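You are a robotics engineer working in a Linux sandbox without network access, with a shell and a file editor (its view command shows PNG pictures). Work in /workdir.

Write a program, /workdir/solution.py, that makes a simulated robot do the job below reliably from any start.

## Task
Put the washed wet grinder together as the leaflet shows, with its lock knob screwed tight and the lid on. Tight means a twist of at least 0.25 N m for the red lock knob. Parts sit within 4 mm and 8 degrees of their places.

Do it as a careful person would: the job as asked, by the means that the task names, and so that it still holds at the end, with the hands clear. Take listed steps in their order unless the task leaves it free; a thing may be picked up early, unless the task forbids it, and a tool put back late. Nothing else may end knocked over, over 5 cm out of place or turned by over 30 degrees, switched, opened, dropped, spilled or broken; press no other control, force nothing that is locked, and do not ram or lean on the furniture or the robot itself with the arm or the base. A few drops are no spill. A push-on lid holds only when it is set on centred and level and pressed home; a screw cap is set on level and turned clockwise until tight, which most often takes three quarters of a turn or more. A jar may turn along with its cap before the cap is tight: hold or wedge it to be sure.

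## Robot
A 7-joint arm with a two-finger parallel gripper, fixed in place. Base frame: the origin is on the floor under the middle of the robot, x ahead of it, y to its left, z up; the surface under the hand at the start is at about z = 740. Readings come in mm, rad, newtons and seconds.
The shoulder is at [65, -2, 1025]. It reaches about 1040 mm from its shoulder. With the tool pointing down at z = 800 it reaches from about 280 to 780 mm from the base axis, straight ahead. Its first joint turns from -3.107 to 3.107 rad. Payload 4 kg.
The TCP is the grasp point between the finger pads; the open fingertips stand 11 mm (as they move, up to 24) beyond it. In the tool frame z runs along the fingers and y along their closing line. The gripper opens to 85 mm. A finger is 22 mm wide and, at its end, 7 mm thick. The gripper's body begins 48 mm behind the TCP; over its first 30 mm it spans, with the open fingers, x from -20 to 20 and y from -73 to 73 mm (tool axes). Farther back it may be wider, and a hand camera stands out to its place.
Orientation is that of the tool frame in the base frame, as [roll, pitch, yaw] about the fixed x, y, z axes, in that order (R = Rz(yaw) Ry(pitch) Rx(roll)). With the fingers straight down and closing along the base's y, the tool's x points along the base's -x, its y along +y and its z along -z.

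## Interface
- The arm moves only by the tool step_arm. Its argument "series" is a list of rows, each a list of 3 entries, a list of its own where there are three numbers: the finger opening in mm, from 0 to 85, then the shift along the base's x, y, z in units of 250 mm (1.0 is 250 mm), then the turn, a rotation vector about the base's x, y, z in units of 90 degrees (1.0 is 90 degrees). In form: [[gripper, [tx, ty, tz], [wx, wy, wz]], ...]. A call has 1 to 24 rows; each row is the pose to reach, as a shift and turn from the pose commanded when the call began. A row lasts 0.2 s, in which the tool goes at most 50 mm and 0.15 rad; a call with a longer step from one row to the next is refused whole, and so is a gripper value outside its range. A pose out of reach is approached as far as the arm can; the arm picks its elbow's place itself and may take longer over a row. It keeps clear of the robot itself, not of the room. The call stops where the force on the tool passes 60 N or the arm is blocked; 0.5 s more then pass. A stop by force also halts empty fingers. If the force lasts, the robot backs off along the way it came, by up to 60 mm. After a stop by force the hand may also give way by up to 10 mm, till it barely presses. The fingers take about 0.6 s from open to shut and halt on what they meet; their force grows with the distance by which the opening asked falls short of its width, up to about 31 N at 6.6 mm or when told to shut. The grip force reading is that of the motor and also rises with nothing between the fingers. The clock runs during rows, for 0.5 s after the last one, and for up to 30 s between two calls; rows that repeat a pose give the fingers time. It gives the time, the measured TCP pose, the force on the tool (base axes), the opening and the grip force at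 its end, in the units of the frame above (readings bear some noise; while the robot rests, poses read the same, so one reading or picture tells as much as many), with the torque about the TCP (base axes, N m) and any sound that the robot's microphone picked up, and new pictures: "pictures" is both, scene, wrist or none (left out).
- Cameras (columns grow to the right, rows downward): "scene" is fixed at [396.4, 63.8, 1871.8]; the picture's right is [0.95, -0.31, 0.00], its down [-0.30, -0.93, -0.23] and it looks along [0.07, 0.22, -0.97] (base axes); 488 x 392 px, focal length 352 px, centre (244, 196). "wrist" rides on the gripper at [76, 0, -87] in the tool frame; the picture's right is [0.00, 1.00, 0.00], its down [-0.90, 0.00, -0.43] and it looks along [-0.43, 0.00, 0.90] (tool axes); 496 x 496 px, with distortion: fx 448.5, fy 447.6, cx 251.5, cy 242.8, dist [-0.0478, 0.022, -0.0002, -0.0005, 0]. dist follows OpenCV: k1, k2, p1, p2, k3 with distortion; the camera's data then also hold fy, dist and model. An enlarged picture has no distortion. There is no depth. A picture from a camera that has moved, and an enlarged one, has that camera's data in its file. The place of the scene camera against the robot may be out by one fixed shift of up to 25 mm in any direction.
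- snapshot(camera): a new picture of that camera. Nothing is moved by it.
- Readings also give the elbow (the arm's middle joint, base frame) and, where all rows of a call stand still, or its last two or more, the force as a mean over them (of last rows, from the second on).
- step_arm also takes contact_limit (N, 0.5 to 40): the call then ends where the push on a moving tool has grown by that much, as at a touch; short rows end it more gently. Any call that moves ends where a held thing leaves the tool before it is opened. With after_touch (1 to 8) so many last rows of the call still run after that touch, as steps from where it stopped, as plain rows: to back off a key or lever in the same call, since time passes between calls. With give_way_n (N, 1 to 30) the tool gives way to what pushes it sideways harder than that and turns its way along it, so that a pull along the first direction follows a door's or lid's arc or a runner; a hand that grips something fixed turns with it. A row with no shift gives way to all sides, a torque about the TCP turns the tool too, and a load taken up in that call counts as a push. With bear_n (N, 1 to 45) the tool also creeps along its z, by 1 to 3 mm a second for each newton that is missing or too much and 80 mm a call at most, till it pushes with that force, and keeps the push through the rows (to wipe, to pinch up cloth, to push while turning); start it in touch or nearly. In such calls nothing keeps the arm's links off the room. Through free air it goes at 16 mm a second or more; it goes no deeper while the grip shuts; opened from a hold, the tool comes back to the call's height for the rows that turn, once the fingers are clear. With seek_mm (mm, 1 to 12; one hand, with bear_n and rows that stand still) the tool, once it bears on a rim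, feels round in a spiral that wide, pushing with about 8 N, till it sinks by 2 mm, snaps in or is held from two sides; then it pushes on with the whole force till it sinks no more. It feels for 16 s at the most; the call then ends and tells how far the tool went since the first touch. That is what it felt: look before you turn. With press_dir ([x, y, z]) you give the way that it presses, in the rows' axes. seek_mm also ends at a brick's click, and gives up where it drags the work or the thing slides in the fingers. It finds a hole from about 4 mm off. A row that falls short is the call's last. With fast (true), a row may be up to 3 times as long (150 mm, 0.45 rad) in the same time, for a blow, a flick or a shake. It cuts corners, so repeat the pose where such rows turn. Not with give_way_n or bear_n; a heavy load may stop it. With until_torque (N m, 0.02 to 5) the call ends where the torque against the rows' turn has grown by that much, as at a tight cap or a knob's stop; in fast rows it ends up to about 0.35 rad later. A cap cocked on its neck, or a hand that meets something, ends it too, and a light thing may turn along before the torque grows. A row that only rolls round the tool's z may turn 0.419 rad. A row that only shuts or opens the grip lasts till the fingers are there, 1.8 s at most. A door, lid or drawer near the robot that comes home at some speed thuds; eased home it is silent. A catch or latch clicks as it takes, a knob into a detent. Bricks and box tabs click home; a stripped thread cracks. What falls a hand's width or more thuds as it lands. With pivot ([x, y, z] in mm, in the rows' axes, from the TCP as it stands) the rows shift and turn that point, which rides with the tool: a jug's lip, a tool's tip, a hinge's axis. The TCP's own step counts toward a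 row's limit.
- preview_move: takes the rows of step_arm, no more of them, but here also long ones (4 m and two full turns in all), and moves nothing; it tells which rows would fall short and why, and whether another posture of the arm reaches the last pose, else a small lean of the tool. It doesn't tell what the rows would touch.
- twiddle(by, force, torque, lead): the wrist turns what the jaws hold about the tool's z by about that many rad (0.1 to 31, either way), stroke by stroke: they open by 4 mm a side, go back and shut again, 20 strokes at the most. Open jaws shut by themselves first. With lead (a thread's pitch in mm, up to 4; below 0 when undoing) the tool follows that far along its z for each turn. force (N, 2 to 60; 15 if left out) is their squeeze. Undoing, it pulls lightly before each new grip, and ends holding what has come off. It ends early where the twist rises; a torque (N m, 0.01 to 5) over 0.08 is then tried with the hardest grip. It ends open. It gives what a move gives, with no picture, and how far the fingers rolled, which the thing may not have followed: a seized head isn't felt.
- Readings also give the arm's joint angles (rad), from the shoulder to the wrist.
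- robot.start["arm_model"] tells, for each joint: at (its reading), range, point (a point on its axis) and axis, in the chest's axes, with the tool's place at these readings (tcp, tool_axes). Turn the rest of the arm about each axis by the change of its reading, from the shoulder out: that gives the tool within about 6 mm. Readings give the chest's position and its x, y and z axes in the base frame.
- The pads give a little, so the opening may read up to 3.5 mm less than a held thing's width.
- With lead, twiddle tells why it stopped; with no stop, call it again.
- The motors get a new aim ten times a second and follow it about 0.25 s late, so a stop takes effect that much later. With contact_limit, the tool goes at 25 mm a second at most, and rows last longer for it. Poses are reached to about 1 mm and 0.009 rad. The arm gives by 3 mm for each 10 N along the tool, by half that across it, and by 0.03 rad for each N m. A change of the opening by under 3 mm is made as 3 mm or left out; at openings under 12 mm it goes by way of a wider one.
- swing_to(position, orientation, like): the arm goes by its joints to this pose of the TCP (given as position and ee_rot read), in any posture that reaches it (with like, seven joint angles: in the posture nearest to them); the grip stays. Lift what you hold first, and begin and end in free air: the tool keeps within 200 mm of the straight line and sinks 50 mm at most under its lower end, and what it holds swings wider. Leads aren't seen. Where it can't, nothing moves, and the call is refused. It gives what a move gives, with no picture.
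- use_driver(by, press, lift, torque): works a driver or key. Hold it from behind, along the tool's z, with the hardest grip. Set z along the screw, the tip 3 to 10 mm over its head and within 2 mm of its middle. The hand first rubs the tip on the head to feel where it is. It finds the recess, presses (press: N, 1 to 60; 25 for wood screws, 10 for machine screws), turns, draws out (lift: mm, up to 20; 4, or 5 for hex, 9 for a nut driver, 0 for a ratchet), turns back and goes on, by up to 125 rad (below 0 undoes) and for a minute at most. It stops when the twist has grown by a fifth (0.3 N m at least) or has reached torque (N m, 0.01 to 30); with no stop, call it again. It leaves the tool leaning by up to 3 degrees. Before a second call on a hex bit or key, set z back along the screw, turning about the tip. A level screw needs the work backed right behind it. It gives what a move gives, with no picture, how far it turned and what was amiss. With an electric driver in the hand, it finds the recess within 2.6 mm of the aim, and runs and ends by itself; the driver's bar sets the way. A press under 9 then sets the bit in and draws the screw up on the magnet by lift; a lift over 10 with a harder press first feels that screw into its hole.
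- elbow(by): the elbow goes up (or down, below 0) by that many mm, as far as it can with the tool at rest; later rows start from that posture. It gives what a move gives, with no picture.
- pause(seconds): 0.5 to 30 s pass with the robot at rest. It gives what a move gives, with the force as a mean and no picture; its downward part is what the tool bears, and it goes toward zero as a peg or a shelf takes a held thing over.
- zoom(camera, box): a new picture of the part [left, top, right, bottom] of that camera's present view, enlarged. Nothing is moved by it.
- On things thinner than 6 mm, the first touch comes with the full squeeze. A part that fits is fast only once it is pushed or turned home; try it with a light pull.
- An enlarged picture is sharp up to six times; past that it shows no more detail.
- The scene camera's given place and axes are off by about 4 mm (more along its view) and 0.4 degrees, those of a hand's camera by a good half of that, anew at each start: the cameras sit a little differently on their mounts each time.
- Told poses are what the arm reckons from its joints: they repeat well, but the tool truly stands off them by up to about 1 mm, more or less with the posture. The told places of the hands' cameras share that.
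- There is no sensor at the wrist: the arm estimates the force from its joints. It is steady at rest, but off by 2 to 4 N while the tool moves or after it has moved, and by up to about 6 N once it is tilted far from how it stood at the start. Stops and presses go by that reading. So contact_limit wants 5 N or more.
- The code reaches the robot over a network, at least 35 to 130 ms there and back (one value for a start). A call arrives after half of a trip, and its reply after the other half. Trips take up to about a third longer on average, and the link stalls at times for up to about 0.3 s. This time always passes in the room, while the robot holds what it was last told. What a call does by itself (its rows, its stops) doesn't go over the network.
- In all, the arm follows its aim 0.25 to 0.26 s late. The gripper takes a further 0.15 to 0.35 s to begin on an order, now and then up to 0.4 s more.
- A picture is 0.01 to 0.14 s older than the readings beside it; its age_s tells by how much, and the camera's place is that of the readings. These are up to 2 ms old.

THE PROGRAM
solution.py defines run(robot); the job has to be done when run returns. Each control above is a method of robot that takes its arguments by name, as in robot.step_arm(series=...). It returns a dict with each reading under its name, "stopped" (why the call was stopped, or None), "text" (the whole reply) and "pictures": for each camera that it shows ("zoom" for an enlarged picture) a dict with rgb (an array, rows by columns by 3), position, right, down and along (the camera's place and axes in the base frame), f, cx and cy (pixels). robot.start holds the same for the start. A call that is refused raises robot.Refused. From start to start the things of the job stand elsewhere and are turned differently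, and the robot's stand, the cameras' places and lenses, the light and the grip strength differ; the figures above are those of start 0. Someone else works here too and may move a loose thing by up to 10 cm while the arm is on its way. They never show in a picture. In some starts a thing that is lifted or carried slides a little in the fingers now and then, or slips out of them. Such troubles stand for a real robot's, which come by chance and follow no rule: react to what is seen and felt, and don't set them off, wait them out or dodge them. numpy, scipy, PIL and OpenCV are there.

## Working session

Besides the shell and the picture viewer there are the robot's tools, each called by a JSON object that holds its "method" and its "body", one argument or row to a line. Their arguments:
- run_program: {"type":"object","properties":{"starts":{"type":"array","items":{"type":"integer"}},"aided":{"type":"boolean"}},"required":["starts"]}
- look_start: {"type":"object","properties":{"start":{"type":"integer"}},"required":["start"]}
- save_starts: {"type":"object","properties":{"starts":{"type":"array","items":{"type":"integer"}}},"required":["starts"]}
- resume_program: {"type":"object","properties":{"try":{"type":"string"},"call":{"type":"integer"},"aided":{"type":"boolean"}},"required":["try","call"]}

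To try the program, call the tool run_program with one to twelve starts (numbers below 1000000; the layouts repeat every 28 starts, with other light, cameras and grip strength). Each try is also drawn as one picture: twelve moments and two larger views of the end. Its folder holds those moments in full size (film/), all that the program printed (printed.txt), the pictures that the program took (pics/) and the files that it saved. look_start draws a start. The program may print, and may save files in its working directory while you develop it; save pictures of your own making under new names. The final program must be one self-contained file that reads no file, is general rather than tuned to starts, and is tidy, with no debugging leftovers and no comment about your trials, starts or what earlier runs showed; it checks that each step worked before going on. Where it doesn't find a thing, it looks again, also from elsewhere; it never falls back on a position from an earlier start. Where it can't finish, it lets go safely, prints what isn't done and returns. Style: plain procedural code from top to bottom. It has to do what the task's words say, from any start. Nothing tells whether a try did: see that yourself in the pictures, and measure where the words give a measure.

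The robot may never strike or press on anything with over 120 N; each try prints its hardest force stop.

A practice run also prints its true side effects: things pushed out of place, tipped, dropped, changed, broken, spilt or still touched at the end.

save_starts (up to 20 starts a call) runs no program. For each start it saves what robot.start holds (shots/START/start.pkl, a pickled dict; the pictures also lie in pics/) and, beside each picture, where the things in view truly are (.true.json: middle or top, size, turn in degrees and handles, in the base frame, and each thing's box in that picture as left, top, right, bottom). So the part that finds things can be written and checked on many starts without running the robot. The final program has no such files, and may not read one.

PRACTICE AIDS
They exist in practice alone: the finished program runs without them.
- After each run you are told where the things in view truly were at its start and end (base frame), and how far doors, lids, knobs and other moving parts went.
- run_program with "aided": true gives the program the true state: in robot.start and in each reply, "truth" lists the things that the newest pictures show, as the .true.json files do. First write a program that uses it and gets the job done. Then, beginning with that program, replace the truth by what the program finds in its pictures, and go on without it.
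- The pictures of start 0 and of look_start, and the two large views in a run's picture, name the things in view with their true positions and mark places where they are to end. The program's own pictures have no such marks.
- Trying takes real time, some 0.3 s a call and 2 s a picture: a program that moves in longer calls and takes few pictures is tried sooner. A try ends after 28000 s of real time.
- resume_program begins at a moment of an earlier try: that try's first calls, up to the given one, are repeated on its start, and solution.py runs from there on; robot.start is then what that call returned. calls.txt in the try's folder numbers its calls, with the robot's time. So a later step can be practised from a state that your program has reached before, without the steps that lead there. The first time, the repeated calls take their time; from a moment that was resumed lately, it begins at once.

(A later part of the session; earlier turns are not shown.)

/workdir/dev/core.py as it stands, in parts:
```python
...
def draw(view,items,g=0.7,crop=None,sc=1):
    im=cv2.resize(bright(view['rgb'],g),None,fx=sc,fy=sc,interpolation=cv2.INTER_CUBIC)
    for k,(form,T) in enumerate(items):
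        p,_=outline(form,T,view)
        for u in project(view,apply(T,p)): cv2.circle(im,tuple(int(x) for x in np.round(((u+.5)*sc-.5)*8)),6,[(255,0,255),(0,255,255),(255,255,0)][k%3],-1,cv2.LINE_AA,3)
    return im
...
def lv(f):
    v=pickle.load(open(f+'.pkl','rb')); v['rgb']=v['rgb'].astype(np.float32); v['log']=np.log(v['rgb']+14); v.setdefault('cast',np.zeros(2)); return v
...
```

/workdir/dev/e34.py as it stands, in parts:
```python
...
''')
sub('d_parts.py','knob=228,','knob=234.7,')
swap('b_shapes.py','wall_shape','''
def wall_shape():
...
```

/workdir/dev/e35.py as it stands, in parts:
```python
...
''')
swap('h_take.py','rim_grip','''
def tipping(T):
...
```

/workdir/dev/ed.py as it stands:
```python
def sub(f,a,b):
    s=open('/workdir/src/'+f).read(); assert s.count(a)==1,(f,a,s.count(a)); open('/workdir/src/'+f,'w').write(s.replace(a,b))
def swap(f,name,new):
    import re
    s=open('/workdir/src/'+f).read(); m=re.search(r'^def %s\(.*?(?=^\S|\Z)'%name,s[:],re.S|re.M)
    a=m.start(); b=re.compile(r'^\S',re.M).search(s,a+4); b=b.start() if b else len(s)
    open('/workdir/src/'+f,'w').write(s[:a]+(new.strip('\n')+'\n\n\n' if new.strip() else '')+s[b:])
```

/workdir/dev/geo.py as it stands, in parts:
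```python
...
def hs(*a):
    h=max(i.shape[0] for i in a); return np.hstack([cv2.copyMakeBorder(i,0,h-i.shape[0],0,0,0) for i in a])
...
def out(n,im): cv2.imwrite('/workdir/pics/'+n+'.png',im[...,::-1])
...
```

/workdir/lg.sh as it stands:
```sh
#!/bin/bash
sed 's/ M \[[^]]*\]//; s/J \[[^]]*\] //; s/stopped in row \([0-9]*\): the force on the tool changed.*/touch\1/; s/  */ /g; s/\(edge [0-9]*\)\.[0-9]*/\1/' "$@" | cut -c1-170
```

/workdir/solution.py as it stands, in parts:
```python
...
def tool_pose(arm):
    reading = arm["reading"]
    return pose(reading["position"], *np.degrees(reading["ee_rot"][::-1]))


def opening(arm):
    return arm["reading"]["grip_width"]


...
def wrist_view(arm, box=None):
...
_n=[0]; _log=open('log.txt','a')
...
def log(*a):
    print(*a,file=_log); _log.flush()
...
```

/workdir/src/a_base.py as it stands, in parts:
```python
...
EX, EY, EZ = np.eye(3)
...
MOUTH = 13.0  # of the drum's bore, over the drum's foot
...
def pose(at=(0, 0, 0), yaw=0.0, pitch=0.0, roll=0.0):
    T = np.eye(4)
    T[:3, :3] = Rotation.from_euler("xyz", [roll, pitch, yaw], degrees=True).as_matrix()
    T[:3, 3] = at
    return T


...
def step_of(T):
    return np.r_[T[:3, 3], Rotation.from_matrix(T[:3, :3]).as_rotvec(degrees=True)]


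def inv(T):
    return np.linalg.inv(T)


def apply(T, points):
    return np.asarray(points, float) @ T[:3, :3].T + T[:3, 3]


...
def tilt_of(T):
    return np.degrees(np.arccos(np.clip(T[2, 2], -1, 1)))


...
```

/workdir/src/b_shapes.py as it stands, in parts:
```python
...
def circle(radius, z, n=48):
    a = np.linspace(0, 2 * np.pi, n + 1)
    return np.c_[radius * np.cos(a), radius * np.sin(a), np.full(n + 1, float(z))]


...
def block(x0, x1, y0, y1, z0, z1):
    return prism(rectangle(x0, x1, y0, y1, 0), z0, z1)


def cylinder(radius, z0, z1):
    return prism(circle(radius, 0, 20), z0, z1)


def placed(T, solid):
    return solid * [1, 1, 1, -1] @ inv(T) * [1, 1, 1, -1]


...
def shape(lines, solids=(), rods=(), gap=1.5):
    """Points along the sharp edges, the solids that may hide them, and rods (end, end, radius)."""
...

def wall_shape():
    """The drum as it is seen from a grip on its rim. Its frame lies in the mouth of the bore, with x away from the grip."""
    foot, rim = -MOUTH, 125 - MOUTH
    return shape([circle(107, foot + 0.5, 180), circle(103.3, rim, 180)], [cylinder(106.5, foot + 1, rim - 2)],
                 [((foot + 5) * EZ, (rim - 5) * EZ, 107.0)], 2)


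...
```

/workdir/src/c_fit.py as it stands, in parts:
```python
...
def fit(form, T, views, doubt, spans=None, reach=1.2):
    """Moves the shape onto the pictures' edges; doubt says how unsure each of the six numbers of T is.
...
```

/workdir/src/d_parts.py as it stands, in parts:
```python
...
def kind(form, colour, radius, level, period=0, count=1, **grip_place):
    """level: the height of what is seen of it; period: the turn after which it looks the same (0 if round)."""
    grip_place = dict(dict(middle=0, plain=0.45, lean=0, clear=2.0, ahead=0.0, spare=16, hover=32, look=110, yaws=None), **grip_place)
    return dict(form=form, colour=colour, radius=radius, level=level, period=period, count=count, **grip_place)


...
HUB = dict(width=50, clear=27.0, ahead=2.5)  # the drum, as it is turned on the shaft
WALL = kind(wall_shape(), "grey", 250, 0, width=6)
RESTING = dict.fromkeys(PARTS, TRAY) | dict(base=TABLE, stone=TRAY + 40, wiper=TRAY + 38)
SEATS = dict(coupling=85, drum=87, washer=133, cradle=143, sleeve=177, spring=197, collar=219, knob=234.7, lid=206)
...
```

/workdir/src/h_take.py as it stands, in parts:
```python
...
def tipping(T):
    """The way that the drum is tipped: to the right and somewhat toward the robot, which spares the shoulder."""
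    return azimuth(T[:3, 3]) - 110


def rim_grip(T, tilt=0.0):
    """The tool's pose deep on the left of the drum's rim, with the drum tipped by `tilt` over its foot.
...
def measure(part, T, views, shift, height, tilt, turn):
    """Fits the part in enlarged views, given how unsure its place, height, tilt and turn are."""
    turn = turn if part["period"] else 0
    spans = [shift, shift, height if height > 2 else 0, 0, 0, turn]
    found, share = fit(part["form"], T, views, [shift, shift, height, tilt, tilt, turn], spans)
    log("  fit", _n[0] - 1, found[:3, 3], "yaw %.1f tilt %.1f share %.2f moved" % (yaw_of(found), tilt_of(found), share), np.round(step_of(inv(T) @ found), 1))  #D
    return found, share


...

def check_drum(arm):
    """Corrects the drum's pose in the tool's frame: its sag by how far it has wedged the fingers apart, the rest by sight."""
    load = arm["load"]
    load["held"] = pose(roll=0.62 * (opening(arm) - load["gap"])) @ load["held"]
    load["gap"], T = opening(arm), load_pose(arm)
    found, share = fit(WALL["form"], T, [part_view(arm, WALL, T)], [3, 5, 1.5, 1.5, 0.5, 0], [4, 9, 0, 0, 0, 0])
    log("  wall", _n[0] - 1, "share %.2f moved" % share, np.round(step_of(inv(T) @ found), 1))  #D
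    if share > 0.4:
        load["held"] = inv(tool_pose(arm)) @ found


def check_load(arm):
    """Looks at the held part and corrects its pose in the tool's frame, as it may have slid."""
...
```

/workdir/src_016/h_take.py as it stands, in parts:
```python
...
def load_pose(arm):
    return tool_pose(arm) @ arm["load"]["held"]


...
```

{"method": "run_program", "body": {
  "starts": [114,115,109,111,18],
  "aided": true
}}

```text
start 114: the program ran to its end; ended at 167 s after 83 calls; force stops 0; side effects: none; picture: runs/032_start114/film.png
truly, at the start (base frame, mm): grinder base middle [272.0, 486.0, 859.0], turned -50.0 degrees; black drive coupling middle [387.0, 159.0, 751.0], turned -44.0 degrees; grinder drum middle [-9.0, 691.0, 806.0], turned -47.0 degrees; green washer middle [437.0, 111.0, 749.0], turned -44.0 degrees; roller cradle middle [648.0, 331.0, 761.0], turned -44.0 degrees; black sleeve middle [442.0, 224.0, 754.0], turned -44.0 degrees; coil spring middle [489.0, 179.0, 755.0], turned -44.0 degrees; brass collar middle [618.0, 97.0, 748.0], turned -44.0 degrees; clear drum lid middle [169.0, 858.0, 783.0], turned -47.0 degrees; roller stone middle [526.0, 283.0, 784.0], turned -44.0 degrees; orange wiper middle [499.0, 81.0, 777.0], turned -44.0 degrees; roller stone middle [612.0, 200.0, 784.0], turned -44.0 degrees; orange wiper middle [549.0, 33.0, 777.0], turned -44.0 degrees; red lock knob middle [692.0, 178.0, 756.0], turned -44.0 degrees
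truly, at the end (base frame, mm): grinder base middle [272.0, 486.0, 859.0], turned -50.0 degrees; grinder drum middle [241.0, 523.0, 889.0], turned -53.0 degrees; green washer middle [437.0, 111.0, 749.0], turned -44.0 degrees; roller cradle middle [648.0, 331.0, 761.0], turned -44.0 degrees; black sleeve middle [442.0, 224.0, 754.0], turned -44.0 degrees; coil spring middle [489.0, 179.0, 755.0], turned -44.0 degrees; brass collar middle [618.0, 97.0, 748.0], turned -44.0 degrees; clear drum lid middle [169.0, 858.0, 783.0], turned -47.0 degrees; roller stone middle [526.0, 283.0, 784.0], turned -44.0 degrees; orange wiper middle [499.0, 81.0, 777.0], turned -44.0 degrees; roller stone middle [612.0, 200.0, 784.0], turned -44.0 degrees; orange wiper middle [549.0, 33.0, 777.0], turned -44.0 degrees; red lock knob middle [692.0, 178.0, 756.0], turned -44.0 degrees
The grinder is put together, with its knob tight and its lid on.

start 115: the program ran to its end; ended at 173 s after 87 calls; force stops 0; side effects: none; picture: runs/032_start115/film.png
truly, at the start (base frame, mm): grinder base middle [648.0, 27.0, 859.0], turned -86.0 degrees; black drive coupling middle [485.0, -265.0, 751.0], turned -90.0 degrees; grinder drum middle [548.0, 413.0, 806.0], turned -92.0 degrees; green washer middle [485.0, -335.0, 749.0], turned -90.0 degrees; roller cradle middle [790.0, -335.0, 761.0], turned -90.0 degrees; black sleeve middle [570.0, -260.0, 754.0], turned -90.0 degrees; coil spring middle [570.0, -325.0, 755.0], turned -90.0 degrees; brass collar middle [600.0, -475.0, 748.0], turned -90.0 degrees; clear drum lid middle [792.0, 404.0, 783.0], turned -92.0 degrees; roller stone middle [671.0, -280.0, 784.0], turned -90.0 degrees; orange wiper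 middle [506.0, -400.0, 777.0], turned -90.0 degrees; roller stone middle [671.0, -400.0, 784.0], turned -90.0 degrees; orange wiper middle [506.0, -470.0, 777.0], turned -90.0 degrees; red lock knob middle [710.0, -473.0, 756.0], turned -90.0 degrees
truly, at the end (base frame, mm): grinder base middle [648.0, 27.0, 859.0], turned -86.0 degrees; grinder drum middle [645.0, 75.0, 889.0], turned -144.0 degrees; green washer middle [485.0, -335.0, 749.0], turned -90.0 degrees; roller cradle middle [790.0, -335.0, 761.0], turned -90.0 degrees; black sleeve middle [570.0, -260.0, 754.0], turned -90.0 degrees; coil spring middle [570.0, -325.0, 755.0], turned -90.0 degrees; brass collar middle [600.0, -475.0, 748.0], turned -90.0 degrees; clear drum lid middle [793.0, 405.0, 783.0], turned -92.0 degrees; roller stone middle [671.0, -280.0, 784.0], turned -90.0 degrees; orange wiper middle [506.0, -400.0, 777.0], turned -90.0 degrees; roller stone middle [671.0, -400.0, 784.0], turned -90.0 degrees; orange wiper middle [506.0, -470.0, 777.0], turned -90.0 degrees; red lock knob middle [710.0, -473.0, 756.0], turned -90.0 degrees
The grinder is put together, with its knob tight and its lid on.

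start 109: the program ran to its end; ended at 168 s after 87 calls; force stops 0; side effects: none; picture: runs/032_start109/film.png
truly, at the start (base frame, mm): grinder base middle [535.0, 44.0, 859.0], turned -81.0 degrees; black drive coupling middle [382.0, -264.0, 751.0], turned -91.0 degrees; grinder drum middle [444.0, 390.0, 806.0], turned -88.0 degrees; green washer middle [381.0, -334.0, 749.0], turned -91.0 degrees; roller cradle middle [686.0, -338.0, 761.0], turned -91.0 degrees; black sleeve middle [467.0, -260.0, 754.0], turned -91.0 degrees; coil spring middle [466.0, -325.0, 755.0], turned -91.0 degrees; brass collar middle [494.0, -475.0, 748.0], turned -91.0 degrees; clear drum lid middle [688.0, 397.0, 783.0], turned -88.0 degrees; roller stone middle [567.0, -281.0, 784.0], turned -91.0 degrees; orange wiper middle [401.0, -399.0, 777.0], turned -91.0 degrees; roller stone middle [566.0, -401.0, 784.0], turned -91.0 degrees; orange wiper middle [400.0, -469.0, 777.0], turned -91.0 degrees; red lock knob middle [604.0, -475.0, 756.0], turned -91.0 degrees
truly, at the end (base frame, mm): grinder base middle [535.0, 44.0, 859.0], turned -81.0 degrees; grinder drum middle [527.0, 91.0, 889.0], turned -140.0 degrees; green washer middle [381.0, -334.0, 749.0], turned -91.0 degrees; roller cradle middle [686.0, -338.0, 761.0], turned -91.0 degrees; black sleeve middle [467.0, -260.0, 754.0], turned -91.0 degrees; coil spring middle [466.0, -325.0, 755.0], turned -91.0 degrees; brass collar middle [494.0, -475.0, 748.0], turned -91.0 degrees; clear drum lid middle [688.0, 397.0, 783.0], turned -88.0 degrees; roller stone middle [567.0, -281.0, 784.0], turned -91.0 degrees; orange wiper middle [401.0, -399.0, 777.0], turned -91.0 degrees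; roller stone middle [566.0, -401.0, 784.0], turned -91.0 degrees; orange wiper middle [400.0, -469.0, 777.0], turned -91.0 degrees; red lock knob middle [604.0, -475.0, 756.0], turned -91.0 degrees
The grinder is put together, with its knob tight and its lid on.

start 111: the program ran to its end; ended at 181 s after 92 calls; force stops 0; side effects: none; picture: runs/032_start111/film.png
truly, at the start (base frame, mm): grinder base middle [429.0, 314.0, 859.0], turned -35.0 degrees; black drive coupling middle [530.0, 14.0, 751.0], turned -45.0 degrees; grinder drum middle [84.0, 526.0, 806.0], turned -46.0 degrees; green washer middle [580.0, -35.0, 749.0], turned -45.0 degrees; roller cradle middle [795.0, 180.0, 761.0], turned -45.0 degrees; black sleeve middle [587.0, 78.0, 754.0], turned -45.0 degrees; coil spring middle [633.0, 32.0, 755.0], turned -45.0 degrees; brass collar middle [760.0, -53.0, 748.0], turned -45.0 degrees; clear drum lid middle [261.0, 694.0, 783.0], turned -46.0 degrees; roller stone middle [672.0, 135.0, 784.0], turned -45.0 degrees; orange wiper middle [641.0, -66.0, 777.0], turned -45.0 degrees; roller stone middle [757.0, 50.0, 784.0], turned -45.0 degrees; orange wiper middle [690.0, -116.0, 777.0], turned -45.0 degrees; red lock knob middle [837.0, 26.0, 756.0], turned -45.0 degrees
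truly, at the end (base frame, mm): grinder base middle [429.0, 314.0, 859.0], turned -35.0 degrees; grinder drum middle [389.0, 342.0, 889.0], turned -96.0 degrees; green washer middle [580.0, -35.0, 749.0], turned -45.0 degrees; roller cradle middle [795.0, 180.0, 761.0], turned -45.0 degrees; black sleeve middle [587.0, 78.0, 754.0], turned -45.0 degrees; coil spring middle [633.0, 32.0, 755.0], turned -45.0 degrees; brass collar middle [760.0, -53.0, 748.0], turned -45.0 degrees; clear drum lid middle [261.0, 694.0, 783.0], turned -46.0 degrees; roller stone middle [672.0, 135.0, 784.0], turned -45.0 degrees; orange wiper middle [641.0, -66.0, 777.0], turned -45.0 degrees; roller stone middle [757.0, 50.0, 784.0], turned -45.0 degrees; orange wiper middle [690.0, -116.0, 777.0], turned -45.0 degrees; red lock knob middle [837.0, 26.0, 756.0], turned -45.0 degrees
The grinder is put together, with its knob tight and its lid on.

start 18: the program ran to its end; ended at 169 s after 84 calls; force stops 0; side effects: none; picture: runs/032_start18/film.png
truly, at the start (base frame, mm): grinder base middle [405.0, 485.0, 859.0], turned -27.0 degrees; black drive coupling middle [501.0, 189.0, 751.0], turned -43.0 degrees; grinder drum middle [55.0, 709.0, 806.0], turned -48.0 degrees; green washer middle [552.0, 140.0, 749.0], turned -43.0 degrees; roller cradle middle [762.0, 362.0, 761.0], turned -43.0 degrees; black sleeve middle [556.0, 254.0, 754.0], turned -43.0 degrees; coil spring middle [603.0, 209.0, 755.0], turned -43.0 degrees; brass collar middle [733.0, 128.0, 748.0], turned -43.0 degrees; clear drum lid middle [235.0, 873.0, 783.0], turned -48.0 degrees; roller stone middle [640.0, 313.0, 784.0], turned -43.0 degrees; orange wiper middle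 [614.0, 111.0, 777.0], turned -43.0 degrees; roller stone middle [727.0, 231.0, 784.0], turned -43.0 degrees; orange wiper middle [665.0, 63.0, 777.0], turned -43.0 degrees; red lock knob middle [807.0, 209.0, 756.0], turned -43.0 degrees
truly, at the end (base frame, mm): grinder base middle [405.0, 485.0, 859.0], turned -27.0 degrees; grinder drum middle [362.0, 508.0, 889.0], turned -89.0 degrees; green washer middle [552.0, 140.0, 749.0], turned -43.0 degrees; roller cradle middle [762.0, 362.0, 761.0], turned -43.0 degrees; black sleeve middle [556.0, 254.0, 754.0], turned -43.0 degrees; coil spring middle [603.0, 209.0, 755.0], turned -43.0 degrees; brass collar middle [733.0, 128.0, 748.0], turned -43.0 degrees; clear drum lid middle [235.0, 874.0, 783.0], turned -48.0 degrees; roller stone middle [640.0, 313.0, 784.0], turned -43.0 degrees; orange wiper middle [614.0, 111.0, 777.0], turned -43.0 degrees; roller stone middle [727.0, 231.0, 784.0], turned -43.0 degrees; orange wiper middle [665.0, 63.0, 777.0], turned -43.0 degrees; red lock knob middle [807.0, 209.0, 756.0], turned -43.0 degrees
The grinder is put together, with its knob tight and its lid on.
```

```bash
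cd /workdir && for d in runs/032_start*; do echo "--- $d"; sed -n '/== drum/,$p' $d/log.txt | grep -v "^  cand\|^  fit" | ./lg.sh | head -22; done
```

```text
--- runs/032_start109
== drum 97.1
 shut t115 [374.5, 468.0, 824.8] F [-4.2, 2.4, -1.3] g 5.2 22.6 j3/7 [-12. -27.] 
 tipped t118 [410.9, 393.0, 925.1] F [-2.8, 2.8, -11.9] g 3.6 20.7 j3/7 [-54. 12.] 
 lifted t121 [401.9, 411.7, 1050.5] F [-1.7, 1.6, -17.5] g 7.5 23.7 j3/7 [-50. 1.] 
TRUE drum ([458.0, 352.0, 980.0], -93.0, 31)
 wall 17 share 0.43 moved [ 2.6 0.2 0.1 0.2 0.1 -0. ]
 over [ 523.2 81.3 1053.6] 18.3 t128 [539.3, 177.1, 1103.4] F [-1.6, 1.0, -18.2] g 8.1 23.2 j3/7 [-35. -35.] 
TRUE drum ([517.0, 84.0, 1053.0], -145.0, 17)
 in [527.5 90.8 971.5] 0.1 t136 [548.3, 196.5, 988.8] F [3.5, 0.0, -17.6] g 7.2 23.8 j3/7 [-27. -51.] 
TRUE drum ([525.0, 93.0, 971.0], -142.0, 3)
TRUE drum ([528.0, 93.0, 892.0], -140.0, 2)
 low 842.4 t146 [548.2, 196.3, 909.0] F [2.0, -1.2, -14.7] g 6.8 22.9 j3/7 [-25. -56.] touch10
CHECK drum share 0.79 [ 0.5 -0.3 1.4 0.3 -0.2 0. ] colour 0.54
 KEY 0.9 [-0.9, 0.8, -0.2]
TRUE drum ([527.0, 91.0, 889.0], -140.0, 0)
TRUE drum ([527.0, 91.0, 889.0], -140.0, 0)
--- runs/032_start111
== drum 100.7
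 shut t119 [-21.0, 537.7, 823.6] F [-3.0, -0.3, -1.1] g 5.6 23.1 j3/7 [-33. -45.] 
 tipped t122 [54.3, 503.3, 923.6] F [-3.5, -0.9, -4.5] g 4.8 21.8 j3/7 [-69. -12.] 
 lifted t126 [38.5, 516.2, 1050.5] F [0.9, 1.5, -19.4] g 7.6 23.3 j3/7 [-77. -16.] 
TRUE drum ([120.0, 513.0, 979.0], -50.0, 32)
 wall 17 share 0.39 moved [ 3.1 1.1 0.1 -0.2 0.1 -0. ]
 over [ 392.9 333.5 1055.7] 17.8 t133 [335.4, 409.1, 1103.9] F [0.0, -1.5, -18.7] g 8.0 23.3 j3/7 [-67. -34.] 
TRUE drum ([390.0, 329.0, 1055.0], -97.0, 17)
 in [388.6 341.8 971.2] 0.3 t142 [327.7, 427.4, 988.2] F [1.9, 1.4, -16.9] g 8.4 23.0 j3/7 [-52. -51.] 
TRUE drum ([387.0, 339.0, 970.0], -96.0, 2)
 CAUGHT 882 [ 0 -3] [ 0.1 -2.7] z 875.8 [1.3, -0.9, -16.4]
TRUE drum ([389.0, 342.0, 902.0], -95.0, 1)
 low 853.0 t159 [328.7, 430.5, 920.3] F [3.7, -1.2, -17.7] g 7.6 23.4 j3/7 [-47. -56.] touch5
CHECK drum share 0.86 [ 0.3 0. 0.6 0.3 -0.4 -0. ] colour 0.49
 KEY 0.4 [0.1, -1.4, 0.0]
TRUE drum ([389.0, 342.0, 889.0], -96.0, 0)
TRUE drum ([389.0, 342.0, 889.0], -96.0, 0)
--- runs/032_start114
== drum 93.3
 shut t111 [-114.5, 688.9, 825.4] F [-1.6, -1.8, 0.2] g 5.3 29.0 j3/7 [-36. -27.] 
 tipped t114 [-36.8, 666.2, 923.5] F [-4.9, 0.1, -3.6] g 5.0 27.9 j3/7 [-60. -7.] 
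 lifted t118 [-40.6, 580.5, 1050.7] F [-1.1, -0.8, -18.1] g 5.6 29.5 j3/7 [-68. -17.] 
TRUE drum ([41.0, 589.0, 981.0], -51.0, 31)
 wall 16 share 0.71 moved [ 1.3 -6. -0.1 0.1 0.1 -0. ]
 over [ 251. 514. 1056.9] 16.3 t125 [155.0, 519.7, 1103.6] F [-1.2, -0.8, -18.0] g 5.6 28.7 j3/7 [-70. -5.] 
TRUE drum ([251.0, 518.0, 1054.0], -52.0, 17)
 in [241.6 522.5 971.9] 0.1 t133 [136.7, 531.6, 990.2] F [-1.7, -1.0, -17.1] g 5.6 29.2 j3/7 [-58. -19.] 
TRUE drum ([242.0, 526.0, 969.0], -52.0, 3)
TRUE drum ([242.0, 524.0, 894.0], -52.0, 3)
 low 847.1 t143 [136.1, 531.3, 913.6] F [-1.4, -4.1, -15.7] g 5.6 28.8 j3/7 [-54. -25.] touch5
CHECK drum share 0.80 [-0.5 0. 0.9 0.2 -0.2 -0. ] colour 0.46
 KEY 0.2 [-1.1, -0.9, 0.7]
TRUE drum ([241.0, 523.0, 889.0], -53.0, 0)
TRUE drum ([241.0, 523.0, 889.0], -53.0, 0)
--- runs/032_start115
== drum 97.6
 shut t116 [484.3, 496.1, 825.7] F [-3.9, -1.3, -1.0] g 3.1 40.4 j3/7 [-23. -27.] 
 tipped t119 [513.4, 421.8, 922.7] F [-3.2, 6.6, -5.9] g 2.7 39.4 j3/7 [-54. 0.] 
 lifted t123 [482.2, 414.0, 1052.0] F [-1.7, 2.6, -18.7] g 4.0 41.5 j3/7 [-58. -9.] 
TRUE drum ([543.0, 353.0, 988.0], -90.0, 28)
 wall 17 share 0.71 moved [ 3.3 -0.5 -0.1 -0. 0.1 0. ]
 over [ 636.1 63.8 1059.1] 15.5 t131 [662.8, 159.5, 1105.2] F [-0.3, 1.7, -16.0] g 4.0 40.4 j3/7 [-36. -41.] 
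TRUE drum ([640.0, 65.0, 1061.0], -144.0, 14)
 in [642.9 75.1 971.1] 0.2 t139 [675.1, 178.2, 989.8] F [1.3, -0.2, -16.8] g 4.0 40.8 j3/7 [-29. -46.] 
TRUE drum ([647.0, 76.0, 972.0], -144.0, 2)
TRUE drum ([645.0, 76.0, 891.0], -144.0, 2)
 low 841.3 t150 [674.2, 178.0, 908.3] F [-2.8, 0.1, -11.7] g 4.0 41.6 j3/7 [-28. -51.] 
CHECK drum share 0.80 [ 1. -0.7 -0.8 0.2 -0.7 0. ] colour 0.40
 KEY 0.2 [-0.6, 2.4, 2.4]
TRUE drum ([645.0, 75.0, 889.0], -144.0, 0)
TRUE drum ([645.0, 75.0, 889.0], -144.0, 0)
--- runs/032_start18
== drum 91.9
 shut t110 [-50.8, 716.5, 826.3] F [-1.1, -0.8, 0.4] g 5.9 36.5 j3/7 [-17. -19.] 
 tipped t114 [26.5, 686.4, 923.7] F [-3.3, -2.2, -3.5] g 4.8 34.7 j3/7 [-43. 6.] 
 lifted t118 [12.0, 588.5, 1051.0] F [-0.5, 0.3, -17.4] g 6.8 36.8 j3/7 [-50. -2.] 
TRUE drum ([95.0, 591.0, 981.0], -49.0, 30)
 wall 16 share 0.65 moved [ 2.6 -4.5 0.1 0.3 0.1 -0. ]
 over [ 364.8 495.3 1056.9] 16.5 t125 [295.5, 564.4, 1104.6] F [0.3, 1.0, -16.6] g 6.8 36.7 j3/7 [-32. -26.] 
TRUE drum ([365.0, 497.0, 1056.0], -89.0, 16)
 in [362.8 507.2 971.2] 0.1 t133 [288.3, 584.4, 989.6] F [0.2, -0.6, -17.3] g 6.8 37.1 j3/7 [-25. -34.] 
TRUE drum ([363.0, 508.0, 970.0], -89.0, 3)
TRUE drum ([362.0, 509.0, 891.0], -89.0, 2)
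 low 842.6 t145 [287.7, 585.9, 909.3] F [1.2, -3.4, -13.4] g 6.8 36.6 j3/7 [-23. -39.] touch10
CHECK drum share 0.80 [-0.8 0.4 0.8 0. -0.2 -0. ] colour 0.48
 KEY 0.5 [-0.1, -0.1, 1.8]
TRUE drum ([362.0, 508.0, 889.0], -89.0, 0)
TRUE drum ([362.0, 508.0, 889.0], -89.0, 0)
```

```bash
cd /workdir/dev && cat > t19.py <<'E'
from core import *
for f in ['f_arm','h_take']: exec(open('../src/%s.py'%f).read())
T0=pose((771,0,744)); H=inv(rim_grip(T0))@pose(T0[:3,3]+13*EZ,tipping(T0))
D={109:(17,8.1,(517,84,1053),17),111:(17,8.0,(390,329,1055),17),114:(16,5.6,(251,518,1054),17),115:(17,4.0,(640,65,1061),14),18:(16,6.8,(365,497,1056),16)}
ims=[]
for s,(k,g,c,t) in D.items():
    v=lv('../runs/032_start%d/v%03d'%(s,k)); T=v['tool']@pose(roll=0.62*(g-2))@H
    G=T@pose(yaw=20)
    def rep(tag,F,sh): print(s,tag,'share %.2f'%sh,'moved',np.round(step_of(inv(G)@F@pose(yaw=20)),1),'tilt %.1f/%d'%(tilt_of(F),t),'err',np.round(G[:3,:3].T@(apply(F,49.5*EZ)-c),1))
    rep('prior',T,0)
    F,sh=fit(WALL['form'],T,[v],[3,5,1.5,1.5,.5,0],[4,9,0,0,0,0]); rep('now  ',F,sh)
    F2,sh=fit(WALL['form'],G,[v],[3,6,2,3,1,0],[4,10,0,4,0,0]); F2=F2@pose(yaw=-20); rep('tiltx',F2,sh)
    F3,sh=fit(WALL['form'],G,[v],[3,6,3,3,2,0],[4,10,4,4,2,0]); F3=F3@pose(yaw=-20); rep('all  ',F3,sh)
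    if s in (109,115): ims.append(draw(v,[(WALL['form'],F),(WALL['form'],F2)]))
out('a',hs(*ims))
E
python3 t19.py
```

```text
109 prior share 0.00 moved [ 0. -0. -0.  0. -0. -0.] tilt 18.3/17 err [-1.3  5.1 -0.3]
109 now   share 0.70 moved [ 1.9 -7.8 -0.3 -0.1 -0.1  0. ] tilt 18.2/17 err [ 0.5 -2.7 -0.5]
109 tiltx share 0.76 moved [ 1.8 -7.9 -0.3 -0.9  0.1  0. ] tilt 18.2/17 err [ 0.6 -2.1 -0.6]
109 all   share 0.80 moved [ 1.8 -8.1 -0.5  0.4 -1.5 -0. ] tilt 17.0/17 err [-0.8 -3.3 -0.8]
111 prior share 0.00 moved [-0. -0.  0.  0.  0.  0.] tilt 17.8/17 err [-1.3  3.9 -0.7]
111 now   share 0.78 moved [ 2.  -6.8 -0.2  0.3 -0.2 -0. ] tilt 17.8/17 err [ 0.5 -3.2 -0.9]
111 tiltx share 0.84 moved [ 2.1 -6.6 -0.1 -3.2  0.1 -0. ] tilt 17.4/17 err [ 0.8  0.1 -0.9]
111 all   share 0.92 moved [ 2.  -6.7 -0.2 -2.3 -0.7  0. ] tilt 16.7/17 err [ 0.1 -0.8 -0.9]
114 prior share 0.00 moved [-0. -0.  0.  0.  0.  0.] tilt 16.4/17 err [-0.7  1.8  2.8]
114 now   share 0.76 moved [-0.2 -5.4 -0.2  0.3 -0.  -0. ] tilt 16.5/17 err [-0.9 -3.9  2.6]
114 tiltx share 0.82 moved [-0.1 -5.4 -0.5 -1.2  0.3 -0. ] tilt 16.4/17 err [-0.6 -2.6  2.3]
114 all   share 0.88 moved [-0.2 -5.1 -0.  -3.  -1.3  0. ] tilt 14.4/17 err [-2.1 -0.7  2.7]
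115 prior share 0.00 moved [-0.  0.  0. -0. -0. -0.] tilt 15.8/14 err [-0.7 -6.7 -0.9]
115 now   share 0.73 moved [ 3.6  3.4 -0.2  0.1  0.  -0. ] tilt 15.9/14 err [ 2.9 -3.4 -1.1]
115 tiltx share 0.70 moved [ 3.6  3.4 -0.5 -0.3  0.  -0. ] tilt 15.8/14 err [ 3.  -3.  -1.3]
115 all   share 0.77 moved [ 3.4  3.1 -1.2  0.1 -2.3  0. ] tilt 13.6/14 err [ 0.8 -3.6 -2.2]
18 prior share 0.00 moved [ 0.  0.  0. -0.  0. -0.] tilt 17.1/16 err [-1.9  1.3 -0. ]
18 now   share 0.66 moved [ 3.3 -2.7 -0.1  0.4 -0.2 -0. ] tilt 17.0/16 err [ 1.1 -1.7 -0.1]
18 tiltx share 0.66 moved [ 3.2 -2.7 -0.   1.4 -0.2 -0. ] tilt 17.4/16 err [ 1.1 -2.6 -0.1]
18 all   share 0.81 moved [ 3.1 -3.5 -1.4 -1.6 -1.4 -0. ] tilt 15.4/16 err [ 0.  -0.8 -1.5]
```

View /workdir/pics/a.png

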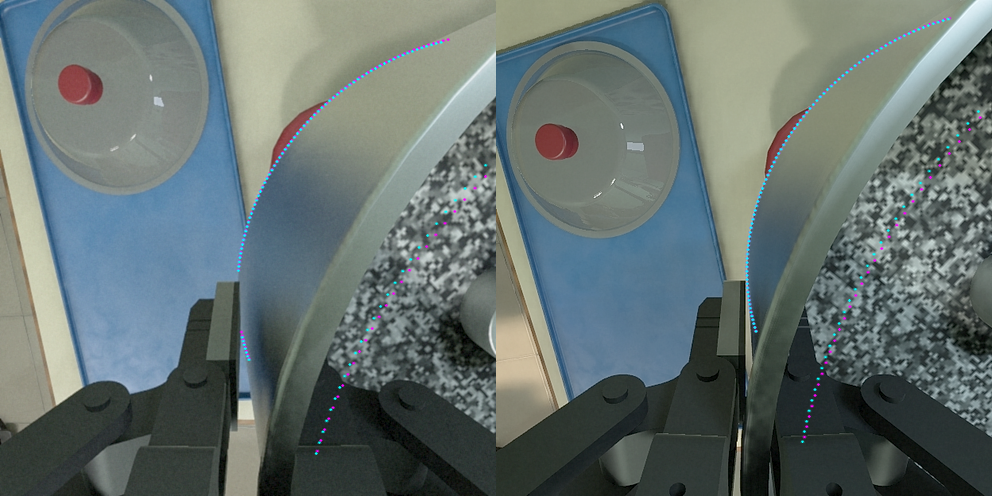

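```bash
cd /workdir/dev && cat > t19.py <<'E'
from core import *
for f in ['f_arm','h_take']: exec(open('../src/%s.py'%f).read())
T0=pose((771,0,744)); H=inv(rim_grip(T0))@pose(T0[:3,3]+13*EZ,tipping(T0))
D={109:(17,8.1,(517,84,1053),17),111:(17,8.0,(390,329,1055),17),114:(16,5.6,(251,518,1054),17),115:(17,4.0,(640,65,1061),14),18:(16,6.8,(365,497,1056),16)}
ims=[]
f=-MOUTH
foot=shape([circle(107,f+.5,180),circle(17.8,44.8+f),circle(8.7,45+f)],[cylinder(106.5,f+1,f+25),placed(pose((-100,0,0)),block(-4,0,-20,20,f,f+120))],[((f+26)*EZ,(f+43)*EZ,18)],2)
foot=shape([circle(107,f+.5,180),circle(17.8,44.8+f),circle(8.7,45+f)],[cylinder(106.5,f+1,f+25),cylinder(17.5,f,f+44)],[((f+26)*EZ,(f+43)*EZ,18)],1.5)
rim=shape([circle(103.6,125+f,180),circle(108.6,125+f,180)],[],[],1)
for s,(k,g,c,t) in D.items():
    v=lv('../runs/032_start%d/v%03d'%(s,k)); T=v['tool']@pose(roll=0.62*(g-2))@H
    G=T@pose(yaw=20)
    def rep(tag,F,sh): print(s,tag,'share %.2f'%sh,'moved',np.round(step_of(inv(G)@F),1),'tilt %.1f/%d'%(tilt_of(F),t),'err',np.round(G[:3,:3].T@(apply(F,49.5*EZ)-c),1))
    F,sh=fit(foot,G,[v],[3,6,2,2,1,0],[4,10,0,0,0,0]); rep('foot',F,sh)
    ims.append(draw(v,[(foot,F),(rim,F)],crop=None)[:,200:])
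out('a',hs(*ims))
E
python3 t19.py
```

```text
109 foot share 0.86 moved [ 1.9 -7.9 -0.9 -1.6 -0.3 -0. ] tilt 17.7/17 err [ 0.4 -1.4 -1.2]
111 foot share 0.89 moved [ 2.1 -6.9 -0.9 -1.1 -0.4 -0. ] tilt 17.2/17 err [ 0.4 -2.  -1.6]
114 foot share 0.86 moved [-0.2 -5.5 -0.7 -1.1 -0.3 -0. ] tilt 15.8/17 err [-1.1 -2.7  2.2]
115 foot share 0.82 moved [ 3.6  3.3 -0.8 -0.6 -0.5  0. ] tilt 15.2/14 err [ 2.5 -2.9 -1.7]
18 foot share 0.80 moved [ 3.1 -3.4 -0.9 -0.4 -0.7  0. ] tilt 16.4/16 err [ 0.6 -1.7 -1. ]
```

View /workdir/pics/a.png

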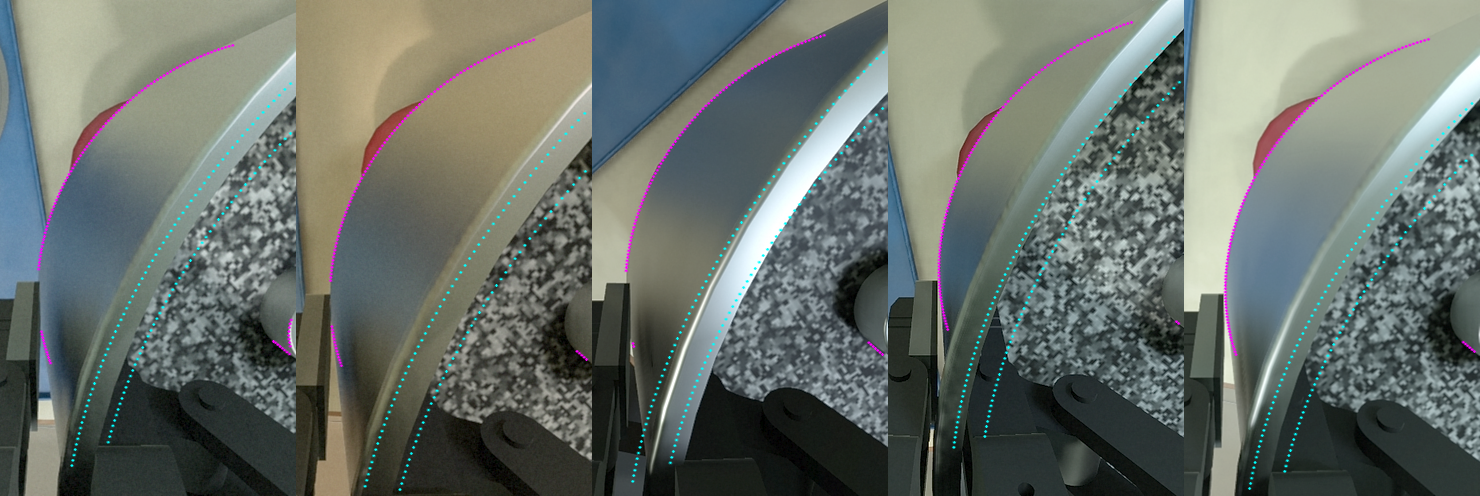

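```bash
cd /workdir/dev && cat > t19.py <<'E'
from core import *
for f in ['f_arm','h_take']: exec(open('../src/%s.py'%f).read())
T0=pose((771,0,744)); H=inv(rim_grip(T0))@pose(T0[:3,3]+13*EZ,tipping(T0))
D={109:(17,8.1,(517,84,1053),17),111:(17,8.0,(390,329,1055),17),114:(16,5.6,(251,518,1054),17),115:(17,4.0,(640,65,1061),14),18:(16,6.8,(365,497,1056),16)}
ims=[]
f=-MOUTH
sol=[cylinder(106.5,f+1,f+25)]
for zr,rr in ((122,103.3),(121,104),(123,103)):
  foot=shape([circle(107,f+.5,180)],sol,[],1.5)
  both=shape([circle(107,f+.5,180),circle(rr,zr+f,180)],sol,[],1.5)
  for s,(k,g,c,t) in D.items():
    v=lv('../runs/032_start%d/v%03d'%(s,k)); T=v['tool']@pose(roll=0.62*(g-2))@H
    G=T@pose(yaw=20)
    def rep(tag,F,sh): print(s,tag,'share %.2f'%sh,'moved',np.round(step_of(inv(G)@F),1),'tilt %.1f/%d'%(tilt_of(F),t),'err',np.round(G[:3,:3].T@(apply(F,49.5*EZ)-c),1))
    F,sh=fit(foot,G,[v],[3,6,2,2,1,0],[4,10,0,0,0,0])
    F,sh=fit(both,F,[v],[2,3,3,3,2,0],[0,0,0,4,3,0]); rep('both',F,sh)
    if zr==122: ims.append(draw(v,[(both,F)],crop=None)[:,200:])
out('a',hs(*ims))
E
python3 t19.py
```

```text
109 both share 0.83 moved [ 1.9 -8.  -1.3 -1.5 -0.6  0. ] tilt 17.5/17 err [ 0.2 -1.7 -1.6]
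111 both share 0.85 moved [ 2.1 -6.8 -1.2 -1.9 -0.1 -0. ] tilt 17.3/17 err [ 0.7 -1.3 -2. ]
114 both share 0.92 moved [-0.3 -5.3  0.3 -2.7  1.1 -0. ] tilt 16.8/17 err [-0.  -1.2  3. ]
115 both share 0.78 moved [ 3.5  3.2 -1.7 -0.1 -2.   0. ] tilt 13.9/14 err [ 1.1 -3.4 -2.6]
18 both share 0.82 moved [ 3.2 -3.3 -0.8 -2.1 -0.9 -0. ] tilt 15.8/16 err [ 0.5 -0.2 -0.9]
109 both share 0.84 moved [ 1.9 -7.8 -0.3 -2.7  0.1 -0. ] tilt 18.0/17 err [ 0.7 -0.4 -0.6]
111 both share 0.87 moved [ 2.2 -6.8 -1.7 -1.6  0.2 -0. ] tilt 17.7/17 err [ 1.1 -1.6 -2.4]
114 both share 0.91 moved [-0.2 -5.4 -0.1 -2.5  1.5 -0. ] tilt 17.3/17 err [ 0.3 -1.5  2.7]
115 both share 0.80 moved [ 3.5  3.3 -1.4 -0.9 -1.4  0. ] tilt 14.2/14 err [ 1.6 -2.5 -2.3]
18 both share 0.77 moved [ 3.3 -3.5 -2.  -0.6 -0.8 -0. ] tilt 16.2/16 err [ 0.7 -1.6 -2. ]
109 both share 0.82 moved [ 1.9 -7.9 -1.1 -1.7 -0.8  0. ] tilt 17.2/17 err [-0.  -1.4 -1.4]
111 both share 0.87 moved [ 2.1 -6.8 -1.  -1.9 -0.5 -0. ] tilt 17.0/17 err [ 0.4 -1.2 -1.7]
114 both share 0.93 moved [-0.2 -5.3 -0.3 -2.8  0.9 -0. ] tilt 16.6/17 err [-0.1 -1.1  2.5]
115 both share 0.76 moved [ 3.4  3.2 -1.1 -0.6 -2.1  0. ] tilt 13.6/14 err [ 0.9 -2.9 -2.1]
18 both share 0.82 moved [ 3.1 -3.4 -0.7 -2.2 -1.1 -0. ] tilt 15.5/16 err [ 0.2 -0.1 -0.8]
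```

```bash
cd /workdir/dev && cat > e36.py <<'E'
from ed import *
swap('b_shapes.py','wall_shape','''
def wall_shape(*edges):
    """The drum's round edges (radius, height) as seen from a grip on its rim. Its frame lies in the mouth of the bore."""
    return shape([circle(radius, z - MOUTH, 180) for radius, z in edges], [cylinder(106.5, 1 - MOUTH, 25 - MOUTH)])
''')
sub('d_parts.py','''WALL = kind(wall_shape(), "grey", 250, 0, width=6)
''','''WALL = dict(width=6, foot=wall_shape((107, 0.5)), form=wall_shape((107, 0.5), (103, 123)))  # the drum, as it is carried
''')
swap('h_take.py','check_drum','''
def check_drum(arm):
    """Corrects the drum's pose in the tool's frame: its sag by how far it has wedged the fingers apart, the rest by sight."""
    load = arm["load"]
    load["held"] = pose(roll=0.62 * (opening(arm) - load["gap"])) @ load["held"]
    load["gap"], T, views = opening(arm), load_pose(arm) @ pose(yaw=20), [wrist_view(arm)]
    found, _ = fit(WALL["foot"], T, views, [3, 6, 2, 2, 1, 0], [4, 10, 0, 0, 0, 0])
    found, share = fit(WALL["form"], found, views, [2, 3, 3, 3, 2, 0], [0, 0, 0, 4, 3, 0])
    log("  wall", _n[0] - 1, "share %.2f moved" % share, np.round(step_of(inv(T) @ found), 1))  #D
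    if share > 0.5:
        load["held"] = inv(tool_pose(arm)) @ found @ pose(yaw=-20)
''')
E
python3 e36.py && cd .. && ./mk.sh && python3 -c "import ast;ast.parse(open('solution.py').read())"
```

```text
(no output)
```

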